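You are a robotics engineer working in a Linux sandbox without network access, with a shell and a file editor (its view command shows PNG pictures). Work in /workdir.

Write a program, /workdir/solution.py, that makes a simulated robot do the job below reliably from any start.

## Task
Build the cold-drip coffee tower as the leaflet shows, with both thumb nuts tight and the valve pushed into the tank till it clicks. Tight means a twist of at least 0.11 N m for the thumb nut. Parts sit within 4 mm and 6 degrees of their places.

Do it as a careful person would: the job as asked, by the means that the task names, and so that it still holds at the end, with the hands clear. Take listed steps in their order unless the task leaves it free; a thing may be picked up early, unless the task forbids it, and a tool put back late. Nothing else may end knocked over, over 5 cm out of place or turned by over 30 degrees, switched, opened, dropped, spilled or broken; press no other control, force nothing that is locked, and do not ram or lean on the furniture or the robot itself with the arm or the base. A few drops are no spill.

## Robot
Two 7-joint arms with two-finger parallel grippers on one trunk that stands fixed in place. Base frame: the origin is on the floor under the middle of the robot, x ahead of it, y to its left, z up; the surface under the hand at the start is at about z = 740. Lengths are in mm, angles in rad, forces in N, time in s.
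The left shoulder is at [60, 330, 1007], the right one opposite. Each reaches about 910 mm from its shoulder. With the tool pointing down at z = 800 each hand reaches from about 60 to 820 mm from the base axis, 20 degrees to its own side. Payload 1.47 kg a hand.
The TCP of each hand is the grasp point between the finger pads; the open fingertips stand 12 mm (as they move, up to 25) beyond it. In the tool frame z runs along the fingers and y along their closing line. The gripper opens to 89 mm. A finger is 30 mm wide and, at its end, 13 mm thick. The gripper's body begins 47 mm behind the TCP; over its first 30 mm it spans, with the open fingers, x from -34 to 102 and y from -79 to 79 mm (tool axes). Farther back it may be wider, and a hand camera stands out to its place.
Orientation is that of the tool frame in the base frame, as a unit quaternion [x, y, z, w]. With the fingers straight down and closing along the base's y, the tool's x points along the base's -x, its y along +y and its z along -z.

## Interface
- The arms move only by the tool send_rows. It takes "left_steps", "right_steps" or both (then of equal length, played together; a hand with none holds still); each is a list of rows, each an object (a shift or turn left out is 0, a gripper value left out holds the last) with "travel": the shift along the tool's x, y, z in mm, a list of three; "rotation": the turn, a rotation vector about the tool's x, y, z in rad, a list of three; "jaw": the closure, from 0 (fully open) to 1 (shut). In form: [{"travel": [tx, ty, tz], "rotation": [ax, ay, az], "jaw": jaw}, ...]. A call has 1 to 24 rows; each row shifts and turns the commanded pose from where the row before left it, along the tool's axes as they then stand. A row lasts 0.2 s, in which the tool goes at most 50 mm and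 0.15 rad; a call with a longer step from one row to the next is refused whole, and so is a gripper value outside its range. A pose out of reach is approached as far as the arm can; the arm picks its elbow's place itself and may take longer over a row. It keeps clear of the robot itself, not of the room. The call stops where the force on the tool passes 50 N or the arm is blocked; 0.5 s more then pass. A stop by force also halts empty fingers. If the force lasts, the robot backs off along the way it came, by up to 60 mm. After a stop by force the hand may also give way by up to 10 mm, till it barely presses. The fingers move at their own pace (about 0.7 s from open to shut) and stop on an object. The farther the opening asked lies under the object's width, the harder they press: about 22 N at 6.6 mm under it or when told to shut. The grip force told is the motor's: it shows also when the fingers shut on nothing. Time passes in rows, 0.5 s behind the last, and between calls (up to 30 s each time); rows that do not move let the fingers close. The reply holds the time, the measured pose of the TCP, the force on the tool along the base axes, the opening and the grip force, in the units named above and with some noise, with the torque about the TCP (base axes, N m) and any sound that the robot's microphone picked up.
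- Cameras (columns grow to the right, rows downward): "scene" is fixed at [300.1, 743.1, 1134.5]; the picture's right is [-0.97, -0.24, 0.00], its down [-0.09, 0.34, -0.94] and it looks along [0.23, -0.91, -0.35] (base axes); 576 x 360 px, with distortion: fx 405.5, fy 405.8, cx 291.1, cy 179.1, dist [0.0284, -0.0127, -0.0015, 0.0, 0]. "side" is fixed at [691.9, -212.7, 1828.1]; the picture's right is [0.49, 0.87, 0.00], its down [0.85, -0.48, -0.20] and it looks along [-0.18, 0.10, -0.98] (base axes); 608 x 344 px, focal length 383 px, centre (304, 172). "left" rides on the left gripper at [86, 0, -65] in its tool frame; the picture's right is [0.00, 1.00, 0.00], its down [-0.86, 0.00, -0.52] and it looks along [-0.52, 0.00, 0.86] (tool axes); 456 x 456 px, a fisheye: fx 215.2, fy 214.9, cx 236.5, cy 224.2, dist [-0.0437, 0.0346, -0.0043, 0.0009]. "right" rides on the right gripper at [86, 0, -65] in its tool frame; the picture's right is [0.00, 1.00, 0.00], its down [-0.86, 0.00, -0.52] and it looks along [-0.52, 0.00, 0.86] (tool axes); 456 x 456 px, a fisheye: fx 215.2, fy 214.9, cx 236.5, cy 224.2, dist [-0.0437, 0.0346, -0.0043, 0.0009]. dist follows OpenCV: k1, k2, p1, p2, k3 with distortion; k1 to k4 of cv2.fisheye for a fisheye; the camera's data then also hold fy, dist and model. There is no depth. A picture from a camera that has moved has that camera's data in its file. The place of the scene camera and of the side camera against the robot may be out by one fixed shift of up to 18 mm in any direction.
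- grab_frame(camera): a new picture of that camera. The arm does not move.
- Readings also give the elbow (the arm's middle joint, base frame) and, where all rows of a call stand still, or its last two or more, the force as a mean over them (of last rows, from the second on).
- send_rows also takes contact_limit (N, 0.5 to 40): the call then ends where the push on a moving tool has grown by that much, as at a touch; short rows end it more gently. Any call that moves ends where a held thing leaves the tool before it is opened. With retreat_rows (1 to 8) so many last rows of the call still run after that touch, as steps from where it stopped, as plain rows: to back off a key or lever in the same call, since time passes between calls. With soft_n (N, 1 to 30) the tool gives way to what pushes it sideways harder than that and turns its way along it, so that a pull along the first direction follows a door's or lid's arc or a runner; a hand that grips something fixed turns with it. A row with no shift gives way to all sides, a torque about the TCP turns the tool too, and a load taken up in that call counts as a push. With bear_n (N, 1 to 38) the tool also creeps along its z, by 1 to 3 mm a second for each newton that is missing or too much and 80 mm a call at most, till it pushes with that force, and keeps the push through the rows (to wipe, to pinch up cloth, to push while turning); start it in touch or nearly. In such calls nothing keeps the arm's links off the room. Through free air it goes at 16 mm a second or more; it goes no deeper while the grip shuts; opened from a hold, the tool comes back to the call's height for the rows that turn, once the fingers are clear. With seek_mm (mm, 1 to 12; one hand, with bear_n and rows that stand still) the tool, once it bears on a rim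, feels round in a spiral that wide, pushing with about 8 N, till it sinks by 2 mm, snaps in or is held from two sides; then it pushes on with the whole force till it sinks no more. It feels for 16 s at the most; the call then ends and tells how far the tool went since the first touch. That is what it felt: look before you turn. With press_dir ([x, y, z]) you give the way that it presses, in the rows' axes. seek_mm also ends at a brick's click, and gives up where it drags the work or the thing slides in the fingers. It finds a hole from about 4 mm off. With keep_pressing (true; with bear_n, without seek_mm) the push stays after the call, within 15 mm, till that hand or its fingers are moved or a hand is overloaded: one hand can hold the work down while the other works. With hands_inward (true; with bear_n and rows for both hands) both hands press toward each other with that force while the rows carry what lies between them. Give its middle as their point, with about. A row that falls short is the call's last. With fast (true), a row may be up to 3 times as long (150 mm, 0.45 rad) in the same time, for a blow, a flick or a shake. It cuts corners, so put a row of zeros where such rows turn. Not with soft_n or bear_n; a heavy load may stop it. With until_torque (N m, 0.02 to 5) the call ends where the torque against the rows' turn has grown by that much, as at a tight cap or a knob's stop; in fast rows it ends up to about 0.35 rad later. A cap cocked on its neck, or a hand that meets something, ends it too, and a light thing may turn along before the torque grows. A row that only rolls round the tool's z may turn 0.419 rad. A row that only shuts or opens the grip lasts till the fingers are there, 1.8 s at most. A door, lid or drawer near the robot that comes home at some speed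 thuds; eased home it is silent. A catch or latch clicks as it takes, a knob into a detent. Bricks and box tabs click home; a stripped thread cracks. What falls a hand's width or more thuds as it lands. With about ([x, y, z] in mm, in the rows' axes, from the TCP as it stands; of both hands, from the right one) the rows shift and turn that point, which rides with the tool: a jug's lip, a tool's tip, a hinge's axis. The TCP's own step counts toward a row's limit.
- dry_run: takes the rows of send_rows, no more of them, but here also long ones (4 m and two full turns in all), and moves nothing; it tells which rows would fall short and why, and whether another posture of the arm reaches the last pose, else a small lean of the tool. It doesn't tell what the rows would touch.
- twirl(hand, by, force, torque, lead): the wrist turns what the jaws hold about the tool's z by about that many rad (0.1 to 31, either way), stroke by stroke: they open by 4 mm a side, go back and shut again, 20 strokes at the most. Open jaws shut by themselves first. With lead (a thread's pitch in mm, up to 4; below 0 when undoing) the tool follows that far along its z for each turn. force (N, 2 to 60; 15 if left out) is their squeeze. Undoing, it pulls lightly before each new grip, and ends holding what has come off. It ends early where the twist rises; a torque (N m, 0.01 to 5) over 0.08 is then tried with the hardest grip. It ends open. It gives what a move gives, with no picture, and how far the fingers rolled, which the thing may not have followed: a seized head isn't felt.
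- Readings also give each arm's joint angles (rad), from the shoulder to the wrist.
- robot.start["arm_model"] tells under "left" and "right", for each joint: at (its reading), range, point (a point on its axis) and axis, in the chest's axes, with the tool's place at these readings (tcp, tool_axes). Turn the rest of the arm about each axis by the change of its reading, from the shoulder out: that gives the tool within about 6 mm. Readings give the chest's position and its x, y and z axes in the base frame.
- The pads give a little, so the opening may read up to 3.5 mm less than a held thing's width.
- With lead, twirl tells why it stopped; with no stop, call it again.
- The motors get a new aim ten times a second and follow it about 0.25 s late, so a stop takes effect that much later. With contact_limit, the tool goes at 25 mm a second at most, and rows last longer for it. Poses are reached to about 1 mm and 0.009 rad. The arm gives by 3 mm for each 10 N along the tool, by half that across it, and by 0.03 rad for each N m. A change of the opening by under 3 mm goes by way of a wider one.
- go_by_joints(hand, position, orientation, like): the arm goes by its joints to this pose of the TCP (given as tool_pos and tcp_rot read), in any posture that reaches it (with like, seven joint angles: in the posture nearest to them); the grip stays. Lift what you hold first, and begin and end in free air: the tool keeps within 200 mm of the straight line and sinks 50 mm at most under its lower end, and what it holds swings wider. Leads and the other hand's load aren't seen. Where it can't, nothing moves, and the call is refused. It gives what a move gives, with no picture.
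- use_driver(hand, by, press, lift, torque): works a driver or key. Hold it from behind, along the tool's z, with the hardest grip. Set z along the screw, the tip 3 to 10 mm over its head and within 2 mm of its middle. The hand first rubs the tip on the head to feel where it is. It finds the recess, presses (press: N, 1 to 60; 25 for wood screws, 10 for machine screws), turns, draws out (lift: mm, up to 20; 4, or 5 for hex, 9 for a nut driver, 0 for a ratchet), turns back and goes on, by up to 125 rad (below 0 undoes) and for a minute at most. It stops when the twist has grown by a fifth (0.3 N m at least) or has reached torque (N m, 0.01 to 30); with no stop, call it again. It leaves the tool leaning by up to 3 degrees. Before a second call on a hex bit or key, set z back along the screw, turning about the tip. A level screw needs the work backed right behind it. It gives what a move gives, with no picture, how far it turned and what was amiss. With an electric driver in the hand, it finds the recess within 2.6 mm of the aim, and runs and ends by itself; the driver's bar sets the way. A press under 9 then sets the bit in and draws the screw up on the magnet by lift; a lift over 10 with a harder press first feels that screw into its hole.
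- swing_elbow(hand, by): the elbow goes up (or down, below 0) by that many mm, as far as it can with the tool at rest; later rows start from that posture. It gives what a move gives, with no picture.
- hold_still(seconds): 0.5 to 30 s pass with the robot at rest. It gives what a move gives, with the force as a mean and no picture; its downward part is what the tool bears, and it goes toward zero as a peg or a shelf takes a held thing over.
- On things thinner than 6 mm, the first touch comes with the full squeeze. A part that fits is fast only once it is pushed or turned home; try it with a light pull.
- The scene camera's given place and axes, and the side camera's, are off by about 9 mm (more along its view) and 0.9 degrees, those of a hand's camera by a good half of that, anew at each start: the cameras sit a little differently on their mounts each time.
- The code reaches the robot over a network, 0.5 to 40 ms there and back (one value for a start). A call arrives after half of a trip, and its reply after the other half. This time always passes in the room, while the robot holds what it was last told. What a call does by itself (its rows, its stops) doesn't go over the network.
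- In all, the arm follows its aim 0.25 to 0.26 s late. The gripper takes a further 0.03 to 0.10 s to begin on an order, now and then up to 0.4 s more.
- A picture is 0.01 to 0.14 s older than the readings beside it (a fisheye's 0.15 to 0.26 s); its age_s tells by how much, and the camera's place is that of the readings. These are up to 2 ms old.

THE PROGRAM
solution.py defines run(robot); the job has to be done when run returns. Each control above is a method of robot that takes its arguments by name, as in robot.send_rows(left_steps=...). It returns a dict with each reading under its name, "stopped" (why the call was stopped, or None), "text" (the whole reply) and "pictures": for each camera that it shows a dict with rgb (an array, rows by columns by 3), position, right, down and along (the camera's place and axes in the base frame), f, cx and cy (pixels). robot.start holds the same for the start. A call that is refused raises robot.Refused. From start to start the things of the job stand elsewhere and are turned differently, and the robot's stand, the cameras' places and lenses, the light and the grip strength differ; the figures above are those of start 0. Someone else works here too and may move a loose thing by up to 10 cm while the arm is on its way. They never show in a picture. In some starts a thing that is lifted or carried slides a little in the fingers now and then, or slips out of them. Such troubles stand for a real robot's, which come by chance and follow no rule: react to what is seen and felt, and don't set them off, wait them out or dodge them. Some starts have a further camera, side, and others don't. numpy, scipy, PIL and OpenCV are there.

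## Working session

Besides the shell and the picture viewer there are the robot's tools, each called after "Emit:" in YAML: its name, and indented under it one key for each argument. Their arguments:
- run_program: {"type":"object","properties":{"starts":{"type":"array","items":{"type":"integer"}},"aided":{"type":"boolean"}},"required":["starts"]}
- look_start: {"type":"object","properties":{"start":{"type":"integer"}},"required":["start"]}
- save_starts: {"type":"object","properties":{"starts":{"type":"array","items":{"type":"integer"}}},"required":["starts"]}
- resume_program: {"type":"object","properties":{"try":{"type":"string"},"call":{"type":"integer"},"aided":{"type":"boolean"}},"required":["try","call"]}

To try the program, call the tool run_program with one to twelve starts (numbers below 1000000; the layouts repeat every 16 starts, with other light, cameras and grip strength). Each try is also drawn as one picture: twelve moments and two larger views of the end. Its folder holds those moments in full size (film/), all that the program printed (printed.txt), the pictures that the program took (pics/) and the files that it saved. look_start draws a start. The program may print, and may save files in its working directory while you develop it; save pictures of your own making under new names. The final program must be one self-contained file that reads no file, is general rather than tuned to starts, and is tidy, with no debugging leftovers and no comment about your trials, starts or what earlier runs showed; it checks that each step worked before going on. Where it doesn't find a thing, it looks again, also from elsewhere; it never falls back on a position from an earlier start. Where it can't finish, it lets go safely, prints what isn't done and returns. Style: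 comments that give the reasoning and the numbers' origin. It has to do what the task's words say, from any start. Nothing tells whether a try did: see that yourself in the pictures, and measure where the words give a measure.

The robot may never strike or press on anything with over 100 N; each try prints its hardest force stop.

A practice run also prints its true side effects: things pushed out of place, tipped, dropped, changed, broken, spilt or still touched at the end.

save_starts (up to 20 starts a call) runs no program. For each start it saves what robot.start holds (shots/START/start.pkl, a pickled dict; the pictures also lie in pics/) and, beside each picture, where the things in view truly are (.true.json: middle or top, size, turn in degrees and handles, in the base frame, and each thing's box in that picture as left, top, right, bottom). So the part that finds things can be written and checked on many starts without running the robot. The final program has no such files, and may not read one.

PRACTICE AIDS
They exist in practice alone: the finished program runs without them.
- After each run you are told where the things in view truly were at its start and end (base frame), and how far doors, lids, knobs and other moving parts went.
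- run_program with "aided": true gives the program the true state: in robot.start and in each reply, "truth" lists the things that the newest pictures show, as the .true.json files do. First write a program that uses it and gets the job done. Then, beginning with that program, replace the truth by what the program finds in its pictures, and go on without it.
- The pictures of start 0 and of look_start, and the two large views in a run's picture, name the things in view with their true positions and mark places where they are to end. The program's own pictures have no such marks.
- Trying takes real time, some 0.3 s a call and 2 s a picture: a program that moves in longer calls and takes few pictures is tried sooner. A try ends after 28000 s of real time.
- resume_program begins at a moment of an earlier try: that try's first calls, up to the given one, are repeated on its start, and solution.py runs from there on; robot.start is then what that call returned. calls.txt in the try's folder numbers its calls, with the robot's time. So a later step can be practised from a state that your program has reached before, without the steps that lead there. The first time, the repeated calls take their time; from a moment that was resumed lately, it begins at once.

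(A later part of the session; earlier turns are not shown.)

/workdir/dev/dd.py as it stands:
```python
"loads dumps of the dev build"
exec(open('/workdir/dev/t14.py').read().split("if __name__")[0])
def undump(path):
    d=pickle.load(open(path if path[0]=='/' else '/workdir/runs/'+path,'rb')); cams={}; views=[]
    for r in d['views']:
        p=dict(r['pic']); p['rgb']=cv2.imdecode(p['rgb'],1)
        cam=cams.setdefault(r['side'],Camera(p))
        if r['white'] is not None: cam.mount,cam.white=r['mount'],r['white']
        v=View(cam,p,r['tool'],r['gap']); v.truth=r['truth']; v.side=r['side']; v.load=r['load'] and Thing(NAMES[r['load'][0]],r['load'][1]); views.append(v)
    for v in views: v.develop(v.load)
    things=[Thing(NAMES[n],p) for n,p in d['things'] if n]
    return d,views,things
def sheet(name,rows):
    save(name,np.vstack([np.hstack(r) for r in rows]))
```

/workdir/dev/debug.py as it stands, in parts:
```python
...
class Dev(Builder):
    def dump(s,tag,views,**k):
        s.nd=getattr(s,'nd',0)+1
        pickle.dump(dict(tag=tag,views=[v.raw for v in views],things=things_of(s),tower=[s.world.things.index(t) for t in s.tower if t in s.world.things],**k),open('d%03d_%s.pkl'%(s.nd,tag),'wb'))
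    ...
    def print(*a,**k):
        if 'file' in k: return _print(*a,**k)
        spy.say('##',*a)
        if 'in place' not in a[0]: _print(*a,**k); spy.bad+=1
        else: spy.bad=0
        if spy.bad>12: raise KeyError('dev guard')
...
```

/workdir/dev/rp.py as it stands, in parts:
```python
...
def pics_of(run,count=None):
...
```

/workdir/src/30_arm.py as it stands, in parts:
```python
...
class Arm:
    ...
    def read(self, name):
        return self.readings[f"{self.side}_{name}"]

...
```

Emit:
run_program:
  starts: [136,137,138,139,140,141,142,143,144,145,146,147]

```text
start 136: the program ran to its end; ended at 1505 s after 835 calls; force stops 0; side effects: none; picture: runs/039_start136/film.png
truly, at the start (base frame, mm): drip stand middle [554.0, -79.0, 864.0], turned 0.0 degrees; small carafe middle [697.0, -373.0, 785.0], turned 138.0 degrees; oak shelf middle [592.0, 150.0, 765.0], turned -87.0 degrees; grounds chamber middle [570.0, -456.0, 783.0], turned 90.0 degrees; filter disc middle [442.0, -297.0, 767.0], turned 63.0 degrees; drip spreader middle [416.0, -459.0, 755.0], turned -169.0 degrees; black shelf middle [687.0, 154.0, 765.0], turned -87.0 degrees; water tank middle [693.0, -193.0, 788.0], turned 148.0 degrees; tank lid middle [550.0, 331.0, 749.0], turned 105.0 degrees; thumb nut middle [405.0, 222.0, 754.0], turned -152.0 degrees; thumb nut middle [527.0, 179.0, 757.0], turned 103.0 degrees; drip valve middle [640.0, -412.0, 809.0], turned -88.0 degrees; shelf board middle [578.0, 149.0, 750.0], turned -87.0 degrees
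truly, at the end (base frame, mm): drip stand middle [554.0, -78.0, 864.0], turned 1.0 degrees; small carafe middle [554.0, -77.0, 799.0], turned 139.0 degrees; oak shelf middle [554.0, -77.0, 880.0], turned -179.0 degrees; grounds chamber middle [554.0, -76.0, 885.0], turned -164.0 degrees; filter disc middle [554.0, -76.0, 890.0], turned 57.0 degrees; drip spreader middle [554.0, -77.0, 921.0], turned -65.0 degrees; black shelf middle [553.0, -78.0, 970.0], turned 1.0 degrees; water tank middle [554.0, -78.0, 997.0], turned -137.0 degrees; tank lid middle [553.0, -77.0, 1047.0], turned 166.0 degrees; thumb nut middle [620.0, -77.0, 985.0], turned 21.0 degrees; thumb nut middle [488.0, -79.0, 985.0], turned 53.0 degrees; drip valve middle [554.0, -78.0, 1019.0], turned -15.0 degrees
The carafe is in place.
The oak shelf is in place.
The grounds chamber is in place.
The filter disc is in place.
The drip spreader is in place.
Looking for the thumb nut again.
The black shelf is in place.
The thumb nut is in place.
The thumb nut is in place.
The water tank is in place.
The drip valve is in place.
The tank lid is in place.
The tower is built.

start 137: the program ran to its end; ended at 1231 s after 595 calls; force stops 0; side effects: none; picture: runs/039_start137/film.png
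truly, at the start (base frame, mm): drip stand middle [508.0, -64.0, 864.0], turned 8.0 degrees; small carafe middle [432.0, -316.0, 785.0], turned 27.0 degrees; oak shelf middle [590.0, 145.0, 765.0], turned -90.0 degrees; grounds chamber middle [664.0, -241.0, 775.0], turned 175.0 degrees; filter disc middle [449.0, -564.0, 759.0], turned 125.0 degrees; drip spreader middle [538.0, -448.0, 756.0], turned 24.0 degrees; black shelf middle [685.0, 145.0, 765.0], turned -90.0 degrees; water tank middle [569.0, -181.0, 788.0], turned 97.0 degrees; tank lid middle [488.0, 304.0, 749.0], turned 22.0 degrees; thumb nut middle [428.0, 160.0, 757.0], turned 85.0 degrees; thumb nut middle [485.0, 184.0, 757.0], turned 39.0 degrees; drip valve middle [635.0, -445.0, 809.0], turned -90.0 degrees; shelf board middle [575.0, 145.0, 750.0], turned -90.0 degrees; glassware board middle [575.0, -385.0, 762.0], turned -90.0 degrees
truly, at the end (base frame, mm): drip stand middle [508.0, -66.0, 864.0], turned 9.0 degrees; small carafe middle [508.0, -65.0, 799.0], turned 58.0 degrees; oak shelf middle [507.0, -65.0, 880.0], turned 9.0 degrees; grounds chamber middle [507.0, -64.0, 885.0], turned -154.0 degrees; filter disc middle [507.0, -63.0, 890.0], turned -177.0 degrees; drip spreader middle [508.0, -64.0, 921.0], turned 70.0 degrees; black shelf middle [508.0, -65.0, 970.0], turned -171.0 degrees; water tank middle [507.0, -65.0, 997.0], turned 97.0 degrees; tank lid middle [508.0, -65.0, 1047.0], turned -23.0 degrees; thumb nut middle [442.0, -76.0, 985.0], turned 66.0 degrees; thumb nut middle [573.0, -56.0, 985.0], turned -38.0 degrees; drip valve middle [507.0, -65.0, 1019.0], turned -15.0 degrees
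The carafe is in place.
The oak shelf is in place.
The grounds chamber is in place.
The filter disc is in place.
The drip spreader is in place.
The black shelf is in place.
The thumb nut is in place.
The thumb nut is in place.
The water tank is in place.
The drip valve is in place.
The tank lid is in place.
The tower is built.

start 138: the program ran to its end; ended at 1389 s after 617 calls; force stops 0; side effects: none; picture: runs/039_start138/film.png
truly, at the start (base frame, mm): drip stand middle [468.0, -52.0, 864.0], turned 86.0 degrees; small carafe middle [514.0, -331.0, 785.0], turned 174.0 degrees; oak shelf middle [540.0, 195.0, 765.0], turned -90.0 degrees; grounds chamber middle [562.0, -485.0, 764.0], turned 28.0 degrees; filter disc middle [587.0, -299.0, 767.0], turned 99.0 degrees; drip spreader middle [684.0, -479.0, 748.0], turned 49.0 degrees; black shelf middle [635.0, 195.0, 765.0], turned -90.0 degrees; water tank middle [619.0, -205.0, 796.0], turned -28.0 degrees; tank lid middle [445.0, 176.0, 756.0], turned 69.0 degrees; thumb nut middle [450.0, 323.0, 754.0], turned -173.0 degrees; thumb nut middle [353.0, 134.0, 753.0], turned 69.0 degrees; drip valve middle [594.0, -363.0, 809.0], turned -87.0 degrees; shelf board middle [525.0, 195.0, 750.0], turned -90.0 degrees; glassware board middle [530.0, -306.0, 762.0], turned -87.0 degrees; scrap tray middle [585.0, 510.0, 755.0], turned -90.0 degrees
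truly, at the end (base frame, mm): drip stand middle [468.0, -52.0, 864.0], turned 86.0 degrees; small carafe middle [468.0, -52.0, 799.0], turned -156.0 degrees; oak shelf middle [469.0, -53.0, 880.0], turned -94.0 degrees; grounds chamber middle [470.0, -52.0, 885.0], turned 163.0 degrees; filter disc middle [470.0, -52.0, 890.0], turned 93.0 degrees; drip spreader middle [470.0, -53.0, 921.0], turned 124.0 degrees; black shelf middle [467.0, -53.0, 970.0], turned -94.0 degrees; water tank middle [467.0, -52.0, 997.0], turned -58.0 degrees; tank lid middle [467.0, -52.0, 1047.0], turned 143.0 degrees; thumb nut middle [463.0, -118.0, 985.0], turned -9.0 degrees; thumb nut middle [473.0, 14.0, 985.0], turned 83.0 degrees; drip valve middle [467.0, -52.0, 1019.0], turned -132.0 degrees
The carafe is in place.
The oak shelf is in place.
The grounds chamber is in place.
The filter disc is in place.
The drip spreader is in place.
The black shelf is in place.
The thumb nut is in place.
The thumb nut is in place.
The water tank is in place.
The drip valve is in place.
The tank lid is in place.
The tower is built.

start 139: the program ran to its end; ended at 1675 s after 780 calls; force stops 0; side effects: none; picture: runs/039_start139/film.png
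truly, at the start (base frame, mm): drip stand middle [565.0, -227.0, 864.0], turned -83.0 degrees; small carafe middle [657.0, -656.0, 777.0], turned -160.0 degrees; oak shelf middle [640.0, 45.0, 765.0], turned -90.0 degrees; grounds chamber middle [697.0, -466.0, 783.0], turned 106.0 degrees; filter disc middle [639.0, -547.0, 767.0], turned 32.0 degrees; drip spreader middle [570.0, -604.0, 756.0], turned 148.0 degrees; black shelf middle [735.0, 45.0, 765.0], turned -90.0 degrees; water tank middle [703.0, -154.0, 788.0], turned 169.0 degrees; tank lid middle [466.0, 100.0, 756.0], turned 1.0 degrees; thumb nut middle [579.0, 67.0, 757.0], turned 85.0 degrees; thumb nut middle [556.0, 190.0, 749.0], turned -10.0 degrees; drip valve middle [685.0, -545.0, 809.0], turned -90.0 degrees; shelf board middle [625.0, 45.0, 750.0], turned -90.0 degrees; glassware board middle [625.0, -485.0, 762.0], turned -90.0 degrees
truly, at the end (base frame, mm): drip stand middle [566.0, -225.0, 864.0], turned -83.0 degrees; small carafe middle [566.0, -225.0, 799.0], turned -116.0 degrees; oak shelf middle [566.0, -226.0, 880.0], turned -83.0 degrees; grounds chamber middle [566.0, -226.0, 885.0], turned 166.0 degrees; filter disc middle [566.0, -227.0, 890.0], turned 147.0 degrees; drip spreader middle [567.0, -225.0, 921.0], turned -168.0 degrees; black shelf middle [567.0, -226.0, 970.0], turned -83.0 degrees; water tank middle [703.0, -154.0, 788.0], turned 169.0 degrees; tank lid middle [466.0, 100.0, 756.0], turned 1.0 degrees; thumb nut middle [558.0, -160.0, 985.0], turned -23.0 degrees; thumb nut middle [557.0, -108.0, 753.0], turned 116.0 degrees; drip valve middle [685.0, -545.0, 809.0], turned -90.0 degrees
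The carafe is in place.
The oak shelf is in place.
The grounds chamber is in place.
The filter disc is in place.
The drip spreader is in place.
The black shelf is in place.
The thumb nut is in place.
Setback: the thumb nut has left the fingers.
Looking for the thumb nut again.
Setback: the fingers met something on their way in.
Setback: the fingers met something on their way in.
Setback: the fingers met something on their way in.
Setback: the fingers met something on their way in.
Setback: the fingers met something on their way in.
Setback: the fingers met something on their way in.
Setback: the fingers met something on their way in.
Setback: the fingers met something on their way in.
Giving up: the same step has failed again and again.
Not done: thumb nut, water tank, drip valve, tank lid.

start 140: the program ran to its end; ended at 1299 s after 605 calls; force stops 0; side effects: none; picture: runs/039_start140/film.png
truly, at the start (base frame, mm): drip stand middle [471.0, -57.0, 864.0], turned 179.0 degrees; small carafe middle [480.0, -304.0, 785.0], turned 101.0 degrees; oak shelf middle [549.0, 176.0, 765.0], turned -91.0 degrees; grounds chamber middle [743.0, -415.0, 764.0], turned -81.0 degrees; filter disc middle [512.0, -506.0, 759.0], turned -71.0 degrees; drip spreader middle [676.0, -322.0, 756.0], turned -110.0 degrees; black shelf middle [644.0, 174.0, 765.0], turned -91.0 degrees; water tank middle [623.0, -53.0, 788.0], turned -162.0 degrees; tank lid middle [364.0, 161.0, 754.0], turned -77.0 degrees; thumb nut middle [411.0, 334.0, 749.0], turned -18.0 degrees; thumb nut middle [414.0, 248.0, 757.0], turned 101.0 degrees; drip valve middle [585.0, -395.0, 809.0], turned -90.0 degrees; shelf board middle [534.0, 177.0, 750.0], turned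 -91.0 degrees; glassware board middle [525.0, -335.0, 762.0], turned -90.0 degrees; tower leaflet middle [817.0, -65.0, 873.0], turned -91.0 degrees
truly, at the end (base frame, mm): drip stand middle [470.0, -57.0, 864.0], turned 179.0 degrees; small carafe middle [471.0, -57.0, 799.0], turned 101.0 degrees; oak shelf middle [471.0, -58.0, 880.0], turned -1.0 degrees; grounds chamber middle [471.0, -58.0, 885.0], turned -131.0 degrees; filter disc middle [471.0, -59.0, 890.0], turned -30.0 degrees; drip spreader middle [471.0, -59.0, 921.0], turned -125.0 degrees; black shelf middle [471.0, -58.0, 970.0], turned -1.0 degrees; water tank middle [471.0, -59.0, 997.0], turned -162.0 degrees; tank lid middle [471.0, -59.0, 1047.0], turned -120.0 degrees; thumb nut middle [536.0, -58.0, 985.0], turned -81.0 degrees; thumb nut middle [404.0, -56.0, 985.0], turned 65.0 degrees; drip valve middle [471.0, -59.0, 1019.0], turned -59.0 degrees
The carafe is in place.
The oak shelf is in place.
The grounds chamber is in place.
The filter disc is in place.
The drip spreader is in place.
The black shelf is in place.
Looking for the thumb nut again.
The thumb nut is in place.
The thumb nut is in place.
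The water tank is in place.
The drip valve is in place.
The tank lid is in place.
The tower is built.

start 141: the program ran to its end; ended at 1901 s after 1138 calls; force stops 0; side effects: none; picture: runs/039_start141/film.png
truly, at the start (base frame, mm): drip stand middle [587.0, -181.0, 864.0], turned 52.0 degrees; small carafe middle [627.0, -563.0, 783.0], turned -150.0 degrees; oak shelf middle [643.0, 84.0, 765.0], turned -91.0 degrees; grounds chamber middle [739.0, -154.0, 775.0], turned -138.0 degrees; filter disc middle [459.0, -380.0, 763.0], turned 132.0 degrees; drip spreader middle [549.0, -405.0, 756.0], turned -137.0 degrees; black shelf middle [738.0, 83.0, 765.0], turned -91.0 degrees; water tank middle [795.0, -472.0, 788.0], turned -41.0 degrees; tank lid middle [538.0, 102.0, 756.0], turned -173.0 degrees; thumb nut middle [693.0, 211.0, 754.0], turned -108.0 degrees; thumb nut middle [471.0, 241.0, 749.0], turned -173.0 degrees; drip valve middle [688.0, -493.0, 809.0], turned -92.0 degrees; shelf board middle [628.0, 85.0, 750.0], turned -91.0 degrees; glassware board middle [631.0, -431.0, 762.0], turned -92.0 degrees
truly, at the end (base frame, mm): drip stand middle [587.0, -181.0, 864.0], turned 52.0 degrees; small carafe middle [587.0, -180.0, 799.0], turned -146.0 degrees; oak shelf middle [587.0, -181.0, 880.0], turned 52.0 degrees; grounds chamber middle [586.0, -182.0, 885.0], turned -94.0 degrees; filter disc middle [586.0, -182.0, 890.0], turned 100.0 degrees; drip spreader middle [586.0, -181.0, 921.0], turned -136.0 degrees; black shelf middle [768.0, 83.0, 764.0], turned -91.0 degrees; water tank middle [795.0, -472.0, 788.0], turned -41.0 degrees; tank lid middle [538.0, 102.0, 756.0], turned -173.0 degrees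; thumb nut middle [693.0, 211.0, 754.0], turned -108.0 degrees; thumb nut middle [471.0, 241.0, 749.0], turned -173.0 degrees; drip valve middle [688.0, -493.0, 809.0], turned -92.0 degrees
The carafe is in place.
The oak shelf is in place.
The grounds chamber is in place.
The filter disc is in place.
The drip spreader is in place.
Setback: the black shelf has left the fingers.
Looking for the black shelf again.
Looking for the black shelf again.
Setback: no arm could take the black shelf from where it seemed to lie to its place.
Looking for the black shelf again.
Setback: no arm could take the black shelf from where it seemed to lie to its place.
Looking for the black shelf again.
Setback: no arm could take the black shelf from where it seemed to lie to its place.
Looking for the black shelf again.
Setback: no arm could take the black shelf from where it seemed to lie to its place.
Looking for the black shelf again.
Setback: no arm could take the black shelf from where it seemed to lie to its place.
Looking for the black shelf again.
Setback: no arm could take the black shelf from where it seemed to lie to its place.
Looking for the black shelf again.
Setback: no arm could take the black shelf from where it seemed to lie to its place.
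Looking for the black shelf again.
Setback: no arm could take the black shelf from where it seemed to lie to its place.
Giving up: the same step has failed again and again.
Not done: black shelf, thumb nut, thumb nut, water tank, drip valve, tank lid.

start 142: the program ran to its end; ended at 1576 s after 756 calls; force stops 0; side effects: none; picture: runs/039_start142/film.png
truly, at the start (base frame, mm): drip stand middle [561.0, -211.0, 864.0], turned -93.0 degrees; small carafe middle [477.0, -511.0, 785.0], turned 150.0 degrees; oak shelf middle [640.0, 45.0, 765.0], turned -90.0 degrees; grounds chamber middle [556.0, -367.0, 783.0], turned -31.0 degrees; filter disc middle [499.0, -671.0, 759.0], turned -100.0 degrees; drip spreader middle [620.0, -582.0, 756.0], turned -56.0 degrees; black shelf middle [735.0, 45.0, 765.0], turned -90.0 degrees; water tank middle [735.0, -299.0, 788.0], turned 111.0 degrees; tank lid middle [556.0, 32.0, 756.0], turned 43.0 degrees; thumb nut middle [495.0, 151.0, 757.0], turned -124.0 degrees; thumb nut middle [554.0, 179.0, 749.0], turned -98.0 degrees; drip valve middle [685.0, -545.0, 809.0], turned -90.0 degrees; glassware board middle [625.0, -485.0, 762.0], turned -90.0 degrees; shelf board middle [625.0, 45.0, 750.0], turned -90.0 degrees
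truly, at the end (base frame, mm): drip stand middle [561.0, -211.0, 864.0], turned -93.0 degrees; small carafe middle [561.0, -211.0, 799.0], turned -164.0 degrees; oak shelf middle [562.0, -212.0, 880.0], turned -93.0 degrees; grounds chamber middle [562.0, -211.0, 885.0], turned -16.0 degrees; filter disc middle [562.0, -210.0, 890.0], turned -93.0 degrees; drip spreader middle [563.0, -211.0, 921.0], turned 16.0 degrees; black shelf middle [561.0, -210.0, 970.0], turned -93.0 degrees; water tank middle [561.0, -211.0, 997.0], turned 141.0 degrees; tank lid middle [561.0, -212.0, 1047.0], turned -2.0 degrees; thumb nut middle [564.0, -145.0, 985.0], turned 140.0 degrees; thumb nut middle [558.0, -277.0, 985.0], turned 100.0 degrees; drip valve middle [561.0, -211.0, 1019.0], turned -45.0 degrees
The carafe is in place.
The oak shelf is in place.
The grounds chamber is in place.
The filter disc is in place.
The drip spreader is in place.
The black shelf is in place.
Setback: the thumb nut has left the fingers.
Looking for the thumb nut again.
The thumb nut is in place.
Setback: the thumb nut has left the fingers.
Looking for the thumb nut again.
The thumb nut is in place.
The water tank is in place.
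The drip valve is in place.
The tank lid is in place.
The tower is built.

start 143: the program ran to its end; ended at 1460 s after 725 calls; force stops 0; side effects: none; picture: runs/039_start143/film.png
truly, at the start (base frame, mm): drip stand middle [525.0, -173.0, 864.0], turned 120.0 degrees; small carafe middle [580.0, -439.0, 785.0], turned -102.0 degrees; oak shelf middle [590.0, 95.0, 765.0], turned -90.0 degrees; grounds chamber middle [718.0, -219.0, 775.0], turned -74.0 degrees; filter disc middle [632.0, -570.0, 763.0], turned -16.0 degrees; drip spreader middle [495.0, -356.0, 756.0], turned -136.0 degrees; black shelf middle [685.0, 95.0, 765.0], turned -90.0 degrees; water tank middle [693.0, -129.0, 788.0], turned -15.0 degrees; tank lid middle [437.0, 61.0, 756.0], turned 42.0 degrees; thumb nut middle [592.0, 257.0, 749.0], turned -41.0 degrees; thumb nut middle [516.0, 93.0, 757.0], turned 59.0 degrees; drip valve middle [635.0, -495.0, 809.0], turned -90.0 degrees; shelf board middle [575.0, 95.0, 750.0], turned -90.0 degrees; glassware board middle [575.0, -435.0, 762.0], turned -90.0 degrees; scrap tray middle [635.0, 410.0, 755.0], turned -90.0 degrees
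truly, at the end (base frame, mm): drip stand middle [524.0, -172.0, 864.0], turned 120.0 degrees; small carafe middle [525.0, -172.0, 799.0], turned -118.0 degrees; oak shelf middle [524.0, -172.0, 880.0], turned -61.0 degrees; grounds chamber middle [525.0, -172.0, 885.0], turned -79.0 degrees; filter disc middle [525.0, -173.0, 890.0], turned -8.0 degrees; drip spreader middle [524.0, -173.0, 921.0], turned 180.0 degrees; black shelf middle [524.0, -173.0, 970.0], turned -61.0 degrees; water tank middle [524.0, -173.0, 997.0], turned 26.0 degrees; tank lid middle [523.0, -173.0, 1047.0], turned 17.0 degrees; thumb nut middle [492.0, -115.0, 985.0], turned -91.0 degrees; thumb nut middle [557.0, -230.0, 985.0], turned -59.0 degrees; drip valve middle [524.0, -173.0, 1019.0], turned -15.0 degrees
The carafe is in place.
The oak shelf is in place.
The grounds chamber is in place.
Setback: the right arm fell short of its goal.
The filter disc is in place.
The drip spreader is in place.
Setback: the black shelf has left the fingers.
Looking for the black shelf again.
The black shelf is in place.
The thumb nut is in place.
The thumb nut is in place.
The water tank is in place.
The drip valve is in place.
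The tank lid is in place.
The tower is built.

start 144: the program ran to its end; ended at 1684 s after 782 calls; force stops 0; side effects: none; picture: runs/039_start144/film.png
truly, at the start (base frame, mm): drip stand middle [528.0, -130.0, 864.0], turned -90.0 degrees; small carafe middle [456.0, -346.0, 785.0], turned 100.0 degrees; oak shelf middle [537.0, 128.0, 765.0], turned -94.0 degrees; grounds chamber middle [672.0, -462.0, 783.0], turned 26.0 degrees; filter disc middle [604.0, -542.0, 759.0], turned -161.0 degrees; drip spreader middle [481.0, -555.0, 748.0], turned -45.0 degrees; black shelf middle [632.0, 121.0, 765.0], turned -94.0 degrees; water tank middle [647.0, -181.0, 788.0], turned 44.0 degrees; tank lid middle [384.0, 279.0, 753.0], turned 72.0 degrees; thumb nut middle [599.0, 260.0, 752.0], turned 171.0 degrees; thumb nut middle [491.0, 249.0, 757.0], turned -106.0 degrees; drip valve middle [585.0, -445.0, 809.0], turned -90.0 degrees; shelf board middle [522.0, 129.0, 750.0], turned -94.0 degrees; glassware board middle [525.0, -385.0, 762.0], turned -90.0 degrees
truly, at the end (base frame, mm): drip stand middle [526.0, -131.0, 864.0], turned -91.0 degrees; small carafe middle [526.0, -130.0, 799.0], turned 99.0 degrees; oak shelf middle [527.0, -131.0, 880.0], turned -91.0 degrees; grounds chamber middle [527.0, -132.0, 885.0], turned 92.0 degrees; filter disc middle [527.0, -132.0, 890.0], turned -162.0 degrees; drip spreader middle [527.0, -132.0, 921.0], turned 29.0 degrees; black shelf middle [526.0, -130.0, 970.0], turned -90.0 degrees; water tank middle [526.0, -131.0, 997.0], turned 78.0 degrees; tank lid middle [526.0, -131.0, 1047.0], turned -109.0 degrees; thumb nut middle [525.0, -197.0, 985.0], turned 90.0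 degrees; thumb nut middle [527.0, -65.0, 985.0], turned -52.0 degrees; drip valve middle [526.0, -131.0, 1019.0], turned -60.0 degrees
The carafe is in place.
The oak shelf is in place.
Looking for the grounds chamber again.
The grounds chamber is in place.
The filter disc is in place.
The drip spreader is in place.
The black shelf is in place.
The thumb nut is in place.
Setback: the thumb nut has left the fingers.
Looking for the thumb nut again.
The thumb nut is in place.
The water tank is in place.
The drip valve is in place.
Setback: the tank lid has left the fingers.
Looking for the tank lid again.
The tank lid is in place.
The tower is built.

start 145: the program ran to its end; ended at 1383 s after 654 calls; force stops 0; side effects: none; picture: runs/039_start145/film.png
truly, at the start (base frame, mm): drip stand middle [588.0, -99.0, 864.0], turned -24.0 degrees; small carafe middle [745.0, -358.0, 785.0], turned -84.0 degrees; oak shelf middle [647.0, 182.0, 765.0], turned -93.0 degrees; grounds chamber middle [760.0, -208.0, 775.0], turned -164.0 degrees; filter disc middle [689.0, -483.0, 759.0], turned 34.0 degrees; drip spreader middle [584.0, -493.0, 748.0], turned -71.0 degrees; black shelf middle [742.0, 177.0, 765.0], turned -93.0 degrees; water tank middle [763.0, -13.0, 788.0], turned -172.0 degrees; tank lid middle [549.0, 358.0, 749.0], turned 75.0 degrees; thumb nut middle [517.0, 143.0, 757.0], turned 154.0 degrees; thumb nut middle [626.0, 338.0, 749.0], turned -91.0 degrees; drip valve middle [685.0, -395.0, 809.0], turned -90.0 degrees; shelf board middle [632.0, 183.0, 750.0], turned -93.0 degrees
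truly, at the end (base frame, mm): drip stand middle [588.0, -99.0, 864.0], turned -26.0 degrees; small carafe middle [588.0, -99.0, 799.0], turned -56.0 degrees; oak shelf middle [587.0, -99.0, 880.0], turned -26.0 degrees; grounds chamber middle [588.0, -99.0, 885.0], turned -151.0 degrees; filter disc middle [588.0, -100.0, 890.0], turned 62.0 degrees; drip spreader middle [587.0, -100.0, 921.0], turned -15.0 degrees; black shelf middle [588.0, -100.0, 970.0], turned -26.0 degrees; water tank middle [587.0, -100.0, 997.0], turned 173.0 degrees; tank lid middle [586.0, -100.0, 1047.0], turned 46.0 degrees; thumb nut middle [647.0, -128.0, 985.0], turned 152.0 degrees; thumb nut middle [528.0, -71.0, 985.0], turned -156.0 degrees; drip valve middle [587.0, -100.0, 1019.0], turned 180.0 degrees
The carafe is in place.
The oak shelf is in place.
The grounds chamber is in place.
Looking for the drip valve again.
The filter disc is in place.
The drip spreader is in place.
The black shelf is in place.
The thumb nut is in place.
The thumb nut is in place.
The water tank is in place.
The drip valve is in place.
The tank lid is in place.
The tower is built.

start 146: the program ran to its end; ended at 1237 s after 595 calls; force stops 0; side effects: none; picture: runs/039_start146/film.png
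truly, at the start (base frame, mm): drip stand middle [557.0, -139.0, 864.0], turned 95.0 degrees; small carafe middle [428.0, -342.0, 785.0], turned -18.0 degrees; oak shelf middle [488.0, 149.0, 765.0], turned -90.0 degrees; grounds chamber middle [525.0, -304.0, 783.0], turned -106.0 degrees; filter disc middle [313.0, -532.0, 759.0], turned -172.0 degrees; drip spreader middle [420.0, -559.0, 748.0], turned 118.0 degrees; black shelf middle [583.0, 150.0, 765.0], turned -90.0 degrees; water tank middle [589.0, -440.0, 796.0], turned 162.0 degrees; tank lid middle [361.0, 144.0, 756.0], turned 69.0 degrees; thumb nut middle [350.0, 241.0, 757.0], turned -179.0 degrees; thumb nut middle [480.0, 308.0, 749.0], turned 56.0 degrees; drip valve middle [531.0, -439.0, 809.0], turned -92.0 degrees; shelf board middle [473.0, 149.0, 750.0], turned -90.0 degrees; glassware board middle [473.0, -378.0, 762.0], turned -92.0 degrees; tower leaflet middle [758.0, -64.0, 873.0], turned -88.0 degrees; scrap tray middle [535.0, 460.0, 755.0], turned -90.0 degrees
truly, at the end (base frame, mm): drip stand middle [557.0, -139.0, 864.0], turned 96.0 degrees; small carafe middle [557.0, -139.0, 799.0], turned -2.0 degrees; oak shelf middle [557.0, -139.0, 880.0], turned -84.0 degrees; grounds chamber middle [557.0, -140.0, 885.0], turned -91.0 degrees; filter disc middle [557.0, -139.0, 890.0], turned 159.0 degrees; drip spreader middle [557.0, -140.0, 921.0], turned 147.0 degrees; black shelf middle [557.0, -139.0, 970.0], turned -83.0 degrees; water tank middle [556.0, -138.0, 997.0], turned 132.0 degrees; tank lid middle [556.0, -138.0, 1047.0], turned 24.0 degrees; thumb nut middle [564.0, -204.0, 985.0], turned 148.0 degrees; thumb nut middle [550.0, -73.0, 985.0], turned -6.0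 degrees; drip valve middle [556.0, -138.0, 1019.0], turned -61.0 degrees; glassware board middle [473.0, -378.0, 762.0], turned -92.0 degrees; fresh cartridge middle [540.0, 668.0, 825.0], turned -90.0 degrees
The carafe is in place.
The oak shelf is in place.
The grounds chamber is in place.
The filter disc is in place.
The drip spreader is in place.
The black shelf is in place.
The thumb nut is in place.
The thumb nut is in place.
The water tank is in place.
The drip valve is in place.
The tank lid is in place.
The tower is built.

start 147: the program ran to its end; ended at 1299 s after 616 calls; force stops 0; side effects: none; picture: runs/039_start147/film.png
truly, at the start (base frame, mm): drip stand middle [438.0, -105.0, 864.0], turned 59.0 degrees; small carafe middle [295.0, -305.0, 782.0], turned 127.0 degrees; oak shelf middle [494.0, 166.0, 765.0], turned -89.0 degrees; grounds chamber middle [602.0, -64.0, 775.0], turned -36.0 degrees; filter disc middle [427.0, -460.0, 767.0], turned 39.0 degrees; drip spreader middle [550.0, -511.0, 754.0], turned 25.0 degrees; black shelf middle [589.0, 167.0, 765.0], turned -89.0 degrees; water tank middle [548.0, -279.0, 796.0], turned 142.0 degrees; tank lid middle [315.0, 94.0, 755.0], turned 161.0 degrees; thumb nut middle [509.0, 303.0, 753.0], turned -169.0 degrees; thumb nut middle [399.0, 251.0, 757.0], turned -142.0 degrees; drip valve middle [535.0, -445.0, 809.0], turned -90.0 degrees; tower leaflet middle [762.0, -135.0, 873.0], turned -91.0 degrees; glassware board middle [475.0, -385.0, 762.0], turned -90.0 degrees; shelf board middle [479.0, 166.0, 750.0], turned -89.0 degrees; scrap tray middle [535.0, 460.0, 755.0], turned -90.0 degrees
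truly, at the end (base frame, mm): drip stand middle [438.0, -104.0, 864.0], turned 58.0 degrees; small carafe middle [439.0, -105.0, 799.0], turned 127.0 degrees; oak shelf middle [439.0, -103.0, 880.0], turned -122.0 degrees; grounds chamber middle [439.0, -104.0, 885.0], turned -18.0 degrees; filter disc middle [440.0, -105.0, 890.0], turned 55.0 degrees; drip spreader middle [440.0, -105.0, 921.0], turned 43.0 degrees; black shelf middle [439.0, -104.0, 970.0], turned -122.0 degrees; water tank middle [439.0, -104.0, 997.0], turned 127.0 degrees; tank lid middle [440.0, -104.0, 1047.0], turned 141.0 degrees; thumb nut middle [403.0, -160.0, 985.0], turned 80.0 degrees; thumb nut middle [472.0, -48.0, 985.0], turned -100.0 degrees; drip valve middle [439.0, -104.0, 1019.0], turned -37.0 degrees; glassware board middle [475.0, -385.0, 762.0], turned -90.0 degrees; fresh cartridge middle [540.0, 668.0, 825.0], turned -90.0 degrees
The carafe is in place.
The oak shelf is in place.
The grounds chamber is in place.
The filter disc is in place.
The drip spreader is in place.
The black shelf is in place.
The thumb nut is in place.
The thumb nut is in place.
The water tank is in place.
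The drip valve is in place.
The tank lid is in place.
The tower is built.
```

```bash
cd /workdir; cat dev/rp.py; ls runs/039_start139 runs/039_start139/pics | head -20; ls runs/039_start139/pics | wc -l; tail -150 runs/039_start139/calls.txt | cut -c1-200 | head -120
```

```text
"rebuilds the survey views of any run from its pics folder"
exec(open('/workdir/dev/dd.py').read())
import json
_r,_a=np.array([0,1.,0]),unit([-0.52,0,0.86]); NOM=np.eye(4); NOM[:3,:3]=np.array([_r,np.cross(_a,_r),_a]).T; NOM[:3,3]=CAMERA
def pics_of(run,count=None):
    cams={}; views=[]
    fs=[f for f in sorted(glob.glob('/workdir/runs/%s/pics/*_[lr]*.json'%run),key=lambda f:int(os.path.basename(f).split('_')[0])) if '/000_' not in f and 'true' not in f]
    for f in fs[:count]:
        p=json.load(open(f)); p['rgb']=cv2.imread(f[:-4]+'png')[...,::-1].copy(); s=f[:-5].split('_')[-1]
        cam=cams.setdefault(s,Camera(p))
        given=pose(p['position'],Rotation.from_matrix(np.array([p['right'],p['down'],p['along']]).T).as_rotvec())
        v=View(cam,p,given@inverse(NOM),JAW_OPEN); v.side=s; v.name=os.path.basename(f); views.append(v)
    for s,cam in cams.items(): cam.calibrate([v for v in views if v.side==s][:6])
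    for v in views: v.develop()
    return cams,views
runs/039_start139:
calls.txt
film
film.png
pics
printed.txt
solution.py

runs/039_start139/pics:
000_left.json
000_left.png
000_right.json
000_right.png
000_scene.json
000_scene.png
000_side.json
000_side.png
008_left.json
008_left.png
012_left.json
382
631 1312.4 s send_rows
632 1313.5 s send_rows
633 1315.7 s send_rows
634 1316.6 s send_rows
635 1317.8 s send_rows
636 1322.8 s send_rows
637 1326.2 s send_rows
638 1329.7 s send_rows
639 1330.8 s hold_still
640 1330.8 s grab_frame
641 1333.8 s send_rows
642 1334.9 s hold_still
643 1334.9 s grab_frame
644 1337.8 s send_rows
645 1338.8 s hold_still
646 1338.8 s grab_frame
647 1341.6 s send_rows
648 1342.7 s hold_still
649 1342.7 s grab_frame
650 1345.6 s send_rows
651 1346.6 s hold_still
652 1346.7 s grab_frame
653 1349.6 s send_rows
654 1350.6 s hold_still
655 1350.6 s grab_frame
656 1380.4 s send_rows
657 1381.6 s swing_elbow
658 1386.5 s send_rows
659 1387.5 s hold_still
660 1387.6 s grab_frame
661 1390.8 s send_rows
662 1391.8 s hold_still
663 1391.8 s grab_frame
664 1395.4 s send_rows
665 1396.5 s hold_still
666 1396.5 s grab_frame
667 1399.8 s send_rows
668 1400.9 s send_rows
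669 1403.0 s send_rows
670 1403.9 s send_rows
671 1405.0 s send_rows
672 1410.0 s send_rows
673 1413.4 s send_rows
674 1416.9 s send_rows
675 1418.0 s hold_still
676 1418.0 s grab_frame
677 1421.0 s send_rows
678 1422.0 s hold_still
679 1422.0 s grab_frame
680 1424.9 s send_rows
681 1425.9 s hold_still
682 1425.9 s grab_frame
683 1428.7 s send_rows
684 1429.8 s hold_still
685 1429.8 s grab_frame
686 1432.7 s send_rows
687 1433.7 s hold_still
688 1433.7 s grab_frame
689 1436.6 s send_rows
690 1437.6 s hold_still
691 1437.6 s grab_frame
692 1465.7 s send_rows
693 1466.9 s swing_elbow
694 1472.6 s send_rows
695 1473.6 s hold_still
696 1473.6 s grab_frame
697 1477.6 s send_rows
698 1478.7 s hold_still
699 1478.7 s grab_frame
700 1482.3 s send_rows
701 1483.3 s hold_still
702 1483.3 s grab_frame
703 1486.2 s send_rows
704 1487.4 s send_rows
705 1489.4 s send_rows
706 1490.3 s send_rows
707 1491.5 s send_rows
708 1496.7 s send_rows
709 1500.0 s send_rows
710 1503.6 s send_rows
711 1504.6 s hold_still
712 1504.6 s grab_frame
713 1507.7 s send_rows
714 1508.7 s hold_still
715 1508.7 s grab_frame
716 1511.5 s send_rows
717 1512.6 s hold_still
718 1512.6 s grab_frame
719 1515.4 s send_rows
720 1516.5 s hold_still
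721 1516.5 s grab_frame
722 1519.3 s send_rows
723 1520.3 s hold_still
724 1520.3 s grab_frame
725 1523.2 s send_rows
726 1524.2 s hold_still
727 1524.2 s grab_frame
728 1554.7 s send_rows
729 1555.9 s swing_elbow
730 1560.9 s send_rows
731 1561.9 s hold_still
732 1562.0 s grab_frame
733 1565.1 s send_rows
734 1566.2 s hold_still
735 1566.2 s grab_frame
736 1569.8 s send_rows
737 1570.9 s hold_still
738 1570.9 s grab_frame
739 1573.7 s send_rows
740 1574.9 s send_rows
741 1576.8 s send_rows
742 1577.8 s send_rows
743 1578.9 s send_rows
744 1584.3 s send_rows
745 1587.6 s send_rows
746 1591.1 s send_rows
747 1592.2 s hold_still
748 1592.2 s grab_frame
749 1595.2 s send_rows
750 1596.2 s hold_still
```

View /workdir/runs/039_start139/film.png

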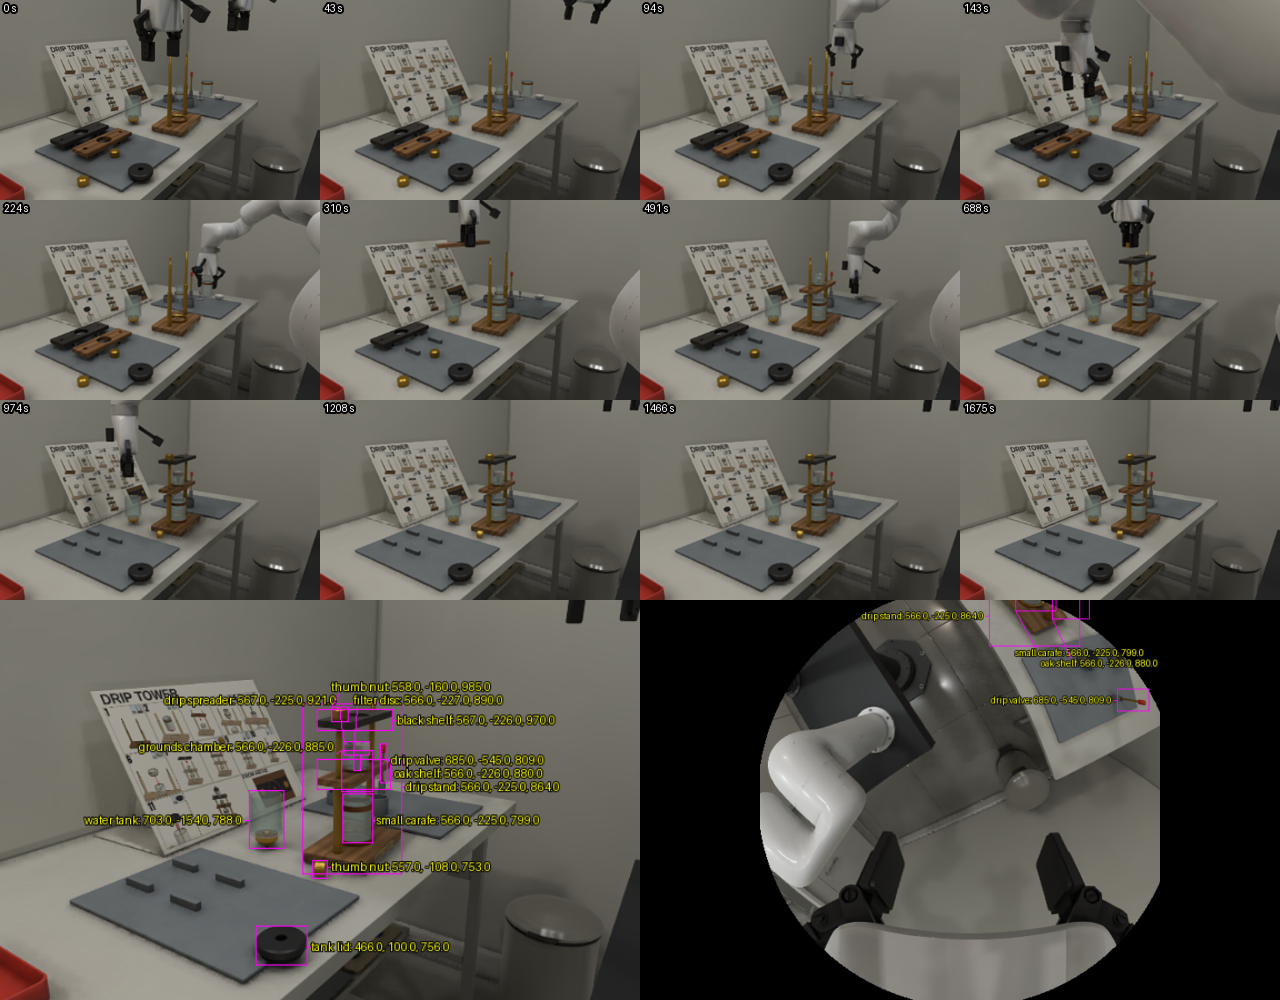

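```bash
cd /workdir; export OMP_NUM_THREADS=1 OPENBLAS_NUM_THREADS=1; ls runs/039_start139/pics | grep png | tail -95 | tr '\n' ' '; sed -n 450,530p runs/039_start139/calls.txt | tr '\n' ';'; cat runs/039_start139/pics/660_*.json
```

```text
420_right.png 429_right.png 432_right.png 435_right.png 452_right.png 455_right.png 458_right.png 472_right.png 475_right.png 479_right.png 483_left.png 486_left.png 489_left.png 497_left.png 508_right.png 511_right.png 514_right.png 525_right.png 528_right.png 531_right.png 534_right.png 538_right.png 542_right.png 545_right.png 548_right.png 551_right.png 554_right.png 557_right.png 560_right.png 565_left.png 568_left.png 571_left.png 581_right.png 584_right.png 587_right.png 590_right.png 593_right.png 597_right.png 603_left.png 606_left.png 609_left.png 619_right.png 622_right.png 625_right.png 628_right.png 631_right.png 634_right.png 640_left.png 643_left.png 646_left.png 656_right.png 659_right.png 662_right.png 665_right.png 668_right.png 671_right.png 677_left.png 680_left.png 683_left.png 693_right.png 696_right.png 699_right.png 702_right.png 705_right.png 708_right.png 714_left.png 717_left.png 720_left.png 730_right.png 733_right.png 736_right.png 739_right.png 742_right.png 745_right.png 751_left.png 754_left.png 757_left.png 767_right.png 770_right.png 773_right.png 776_right.png 779_right.png 782_right.png 788_left.png 791_left.png 794_left.png 804_right.png 807_right.png 810_right.png 813_right.png 816_right.png 819_right.png 825_left.png 828_left.png 831_left.png 450 908.6 s grab_frame;451 909.9 s send_rows;452 912.0 s send_rows;453 913.0 s send_rows;454 914.5 s send_rows;455 915.6 s send_rows;456 921.3 s send_rows;457 924.7 s send_rows;458 928.0 s send_rows;459 929.0 s hold_still;460 929.0 s grab_frame;461 931.5 s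 send_rows;462 932.5 s hold_still;463 932.6 s grab_frame;464 935.0 s send_rows;465 936.0 s hold_still;466 936.0 s grab_frame;467 938.0 s send_rows;468 939.2 s send_rows;469 941.7 s send_rows;470 942.9 s send_rows;471 944.0 s send_rows;472 947.6 s send_rows;473 948.3 s send_rows;474 949.7 s send_rows;475 952.1 s send_rows;476 953.1 s hold_still;477 953.1 s grab_frame;478 955.6 s send_rows;479 956.6 s hold_still;480 956.6 s grab_frame;481 959.9 s send_rows;482 960.9 s hold_still;483 960.9 s grab_frame;484 964.0 s send_rows;485 965.0 s hold_still;486 965.0 s grab_frame;487 968.2 s send_rows;488 969.4 s swing_elbow;489 970.4 s hold_still;490 970.4 s grab_frame;491 972.9 s send_rows;492 973.9 s hold_still;493 973.9 s grab_frame;494 977.6 s send_rows;495 978.7 s hold_still;496 978.7 s grab_frame;497 981.7 s send_rows;498 982.8 s hold_still;499 982.8 s grab_frame;500 985.6 s send_rows;501 986.6 s hold_still;502 986.7 s grab_frame;503 989.5 s send_rows;504 990.5 s hold_still;505 990.6 s grab_frame;506 993.4 s send_rows;507 994.4 s hold_still;508 994.4 s grab_frame;509 997.3 s send_rows;510 998.3 s hold_still;511 998.3 s grab_frame;512 1024.4 s send_rows;513 1029.6 s send_rows;514 1030.6 s hold_still;515 1030.7 s grab_frame;516 1034.2 s send_rows;517 1035.2 s hold_still;518 1035.2 s grab_frame;519 1038.9 s send_rows;520 1039.9 s hold_still;521 1040.0 s grab_frame;522 1042.9 s send_rows;523 1044.0 s send_rows;524 1046.2 s send_rows;525 1047.1 s send_rows;526 1048.2 s send_rows;527 1053.7 s send_rows;528 1057.1 s send_rows;529 1060.7 s send_rows;530 1061.7 s hold_still;cat: 'runs/039_start139/pics/660_*.json': No such file or directory
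```

```bash
cd /workdir; export OMP_NUM_THREADS=1 OPENBLAS_NUM_THREADS=1; cat > /tmp/v.py <<'E'
exec(open('/workdir/dev/rp.py').read())
cams,views=pics_of('039_start139')
V={v.name.split('_')[0]:v for v in views}
names=['565','603','640','677','714','751','788','825']
rows=[]
for n in names:
    v=V[n]; T=v.tool; print(n,T[:3,3],'z axis',np.round(T[:3,2],2).tolist(),'y',np.round(T[:3,1],2).tolist())
sheet('a',[[cv2.resize(V[n].rgb,None,fx=1,fy=1) for n in names[:4]],[V[n].rgb for n in names[4:]]])
pickle.dump((cams,views),open('/tmp/v139.pkl','wb')) if 0 else None
E
timeout 500 python /tmp/v.py
```

```text
565 [577.54 -85.21 797.46] z axis [-0.37, -0.42, -0.83] y [0.41, -0.87, 0.26]
603 [576.62 -85.25 800.65] z axis [-0.34, -0.41, -0.85] y [0.4, -0.88, 0.26]
640 [576.13 -85.44 799.98] z axis [-0.33, -0.41, -0.85] y [0.41, -0.87, 0.26]
677 [576.63 -83.87 797.32] z axis [-0.33, -0.4, -0.86] y [0.4, -0.88, 0.26]
714 [577.59 -81.76 799.36] z axis [-0.33, -0.41, -0.85] y [0.41, -0.87, 0.26]
751 [579.52 -82.3  799.27] z axis [-0.32, -0.41, -0.85] y [0.41, -0.87, 0.26]
788 [576.51 -83.29 799.43] z axis [-0.32, -0.41, -0.85] y [0.41, -0.87, 0.26]
825 [577.4  -83.01 800.47] z axis [-0.33, -0.42, -0.85] y [0.42, -0.87, 0.27]
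```

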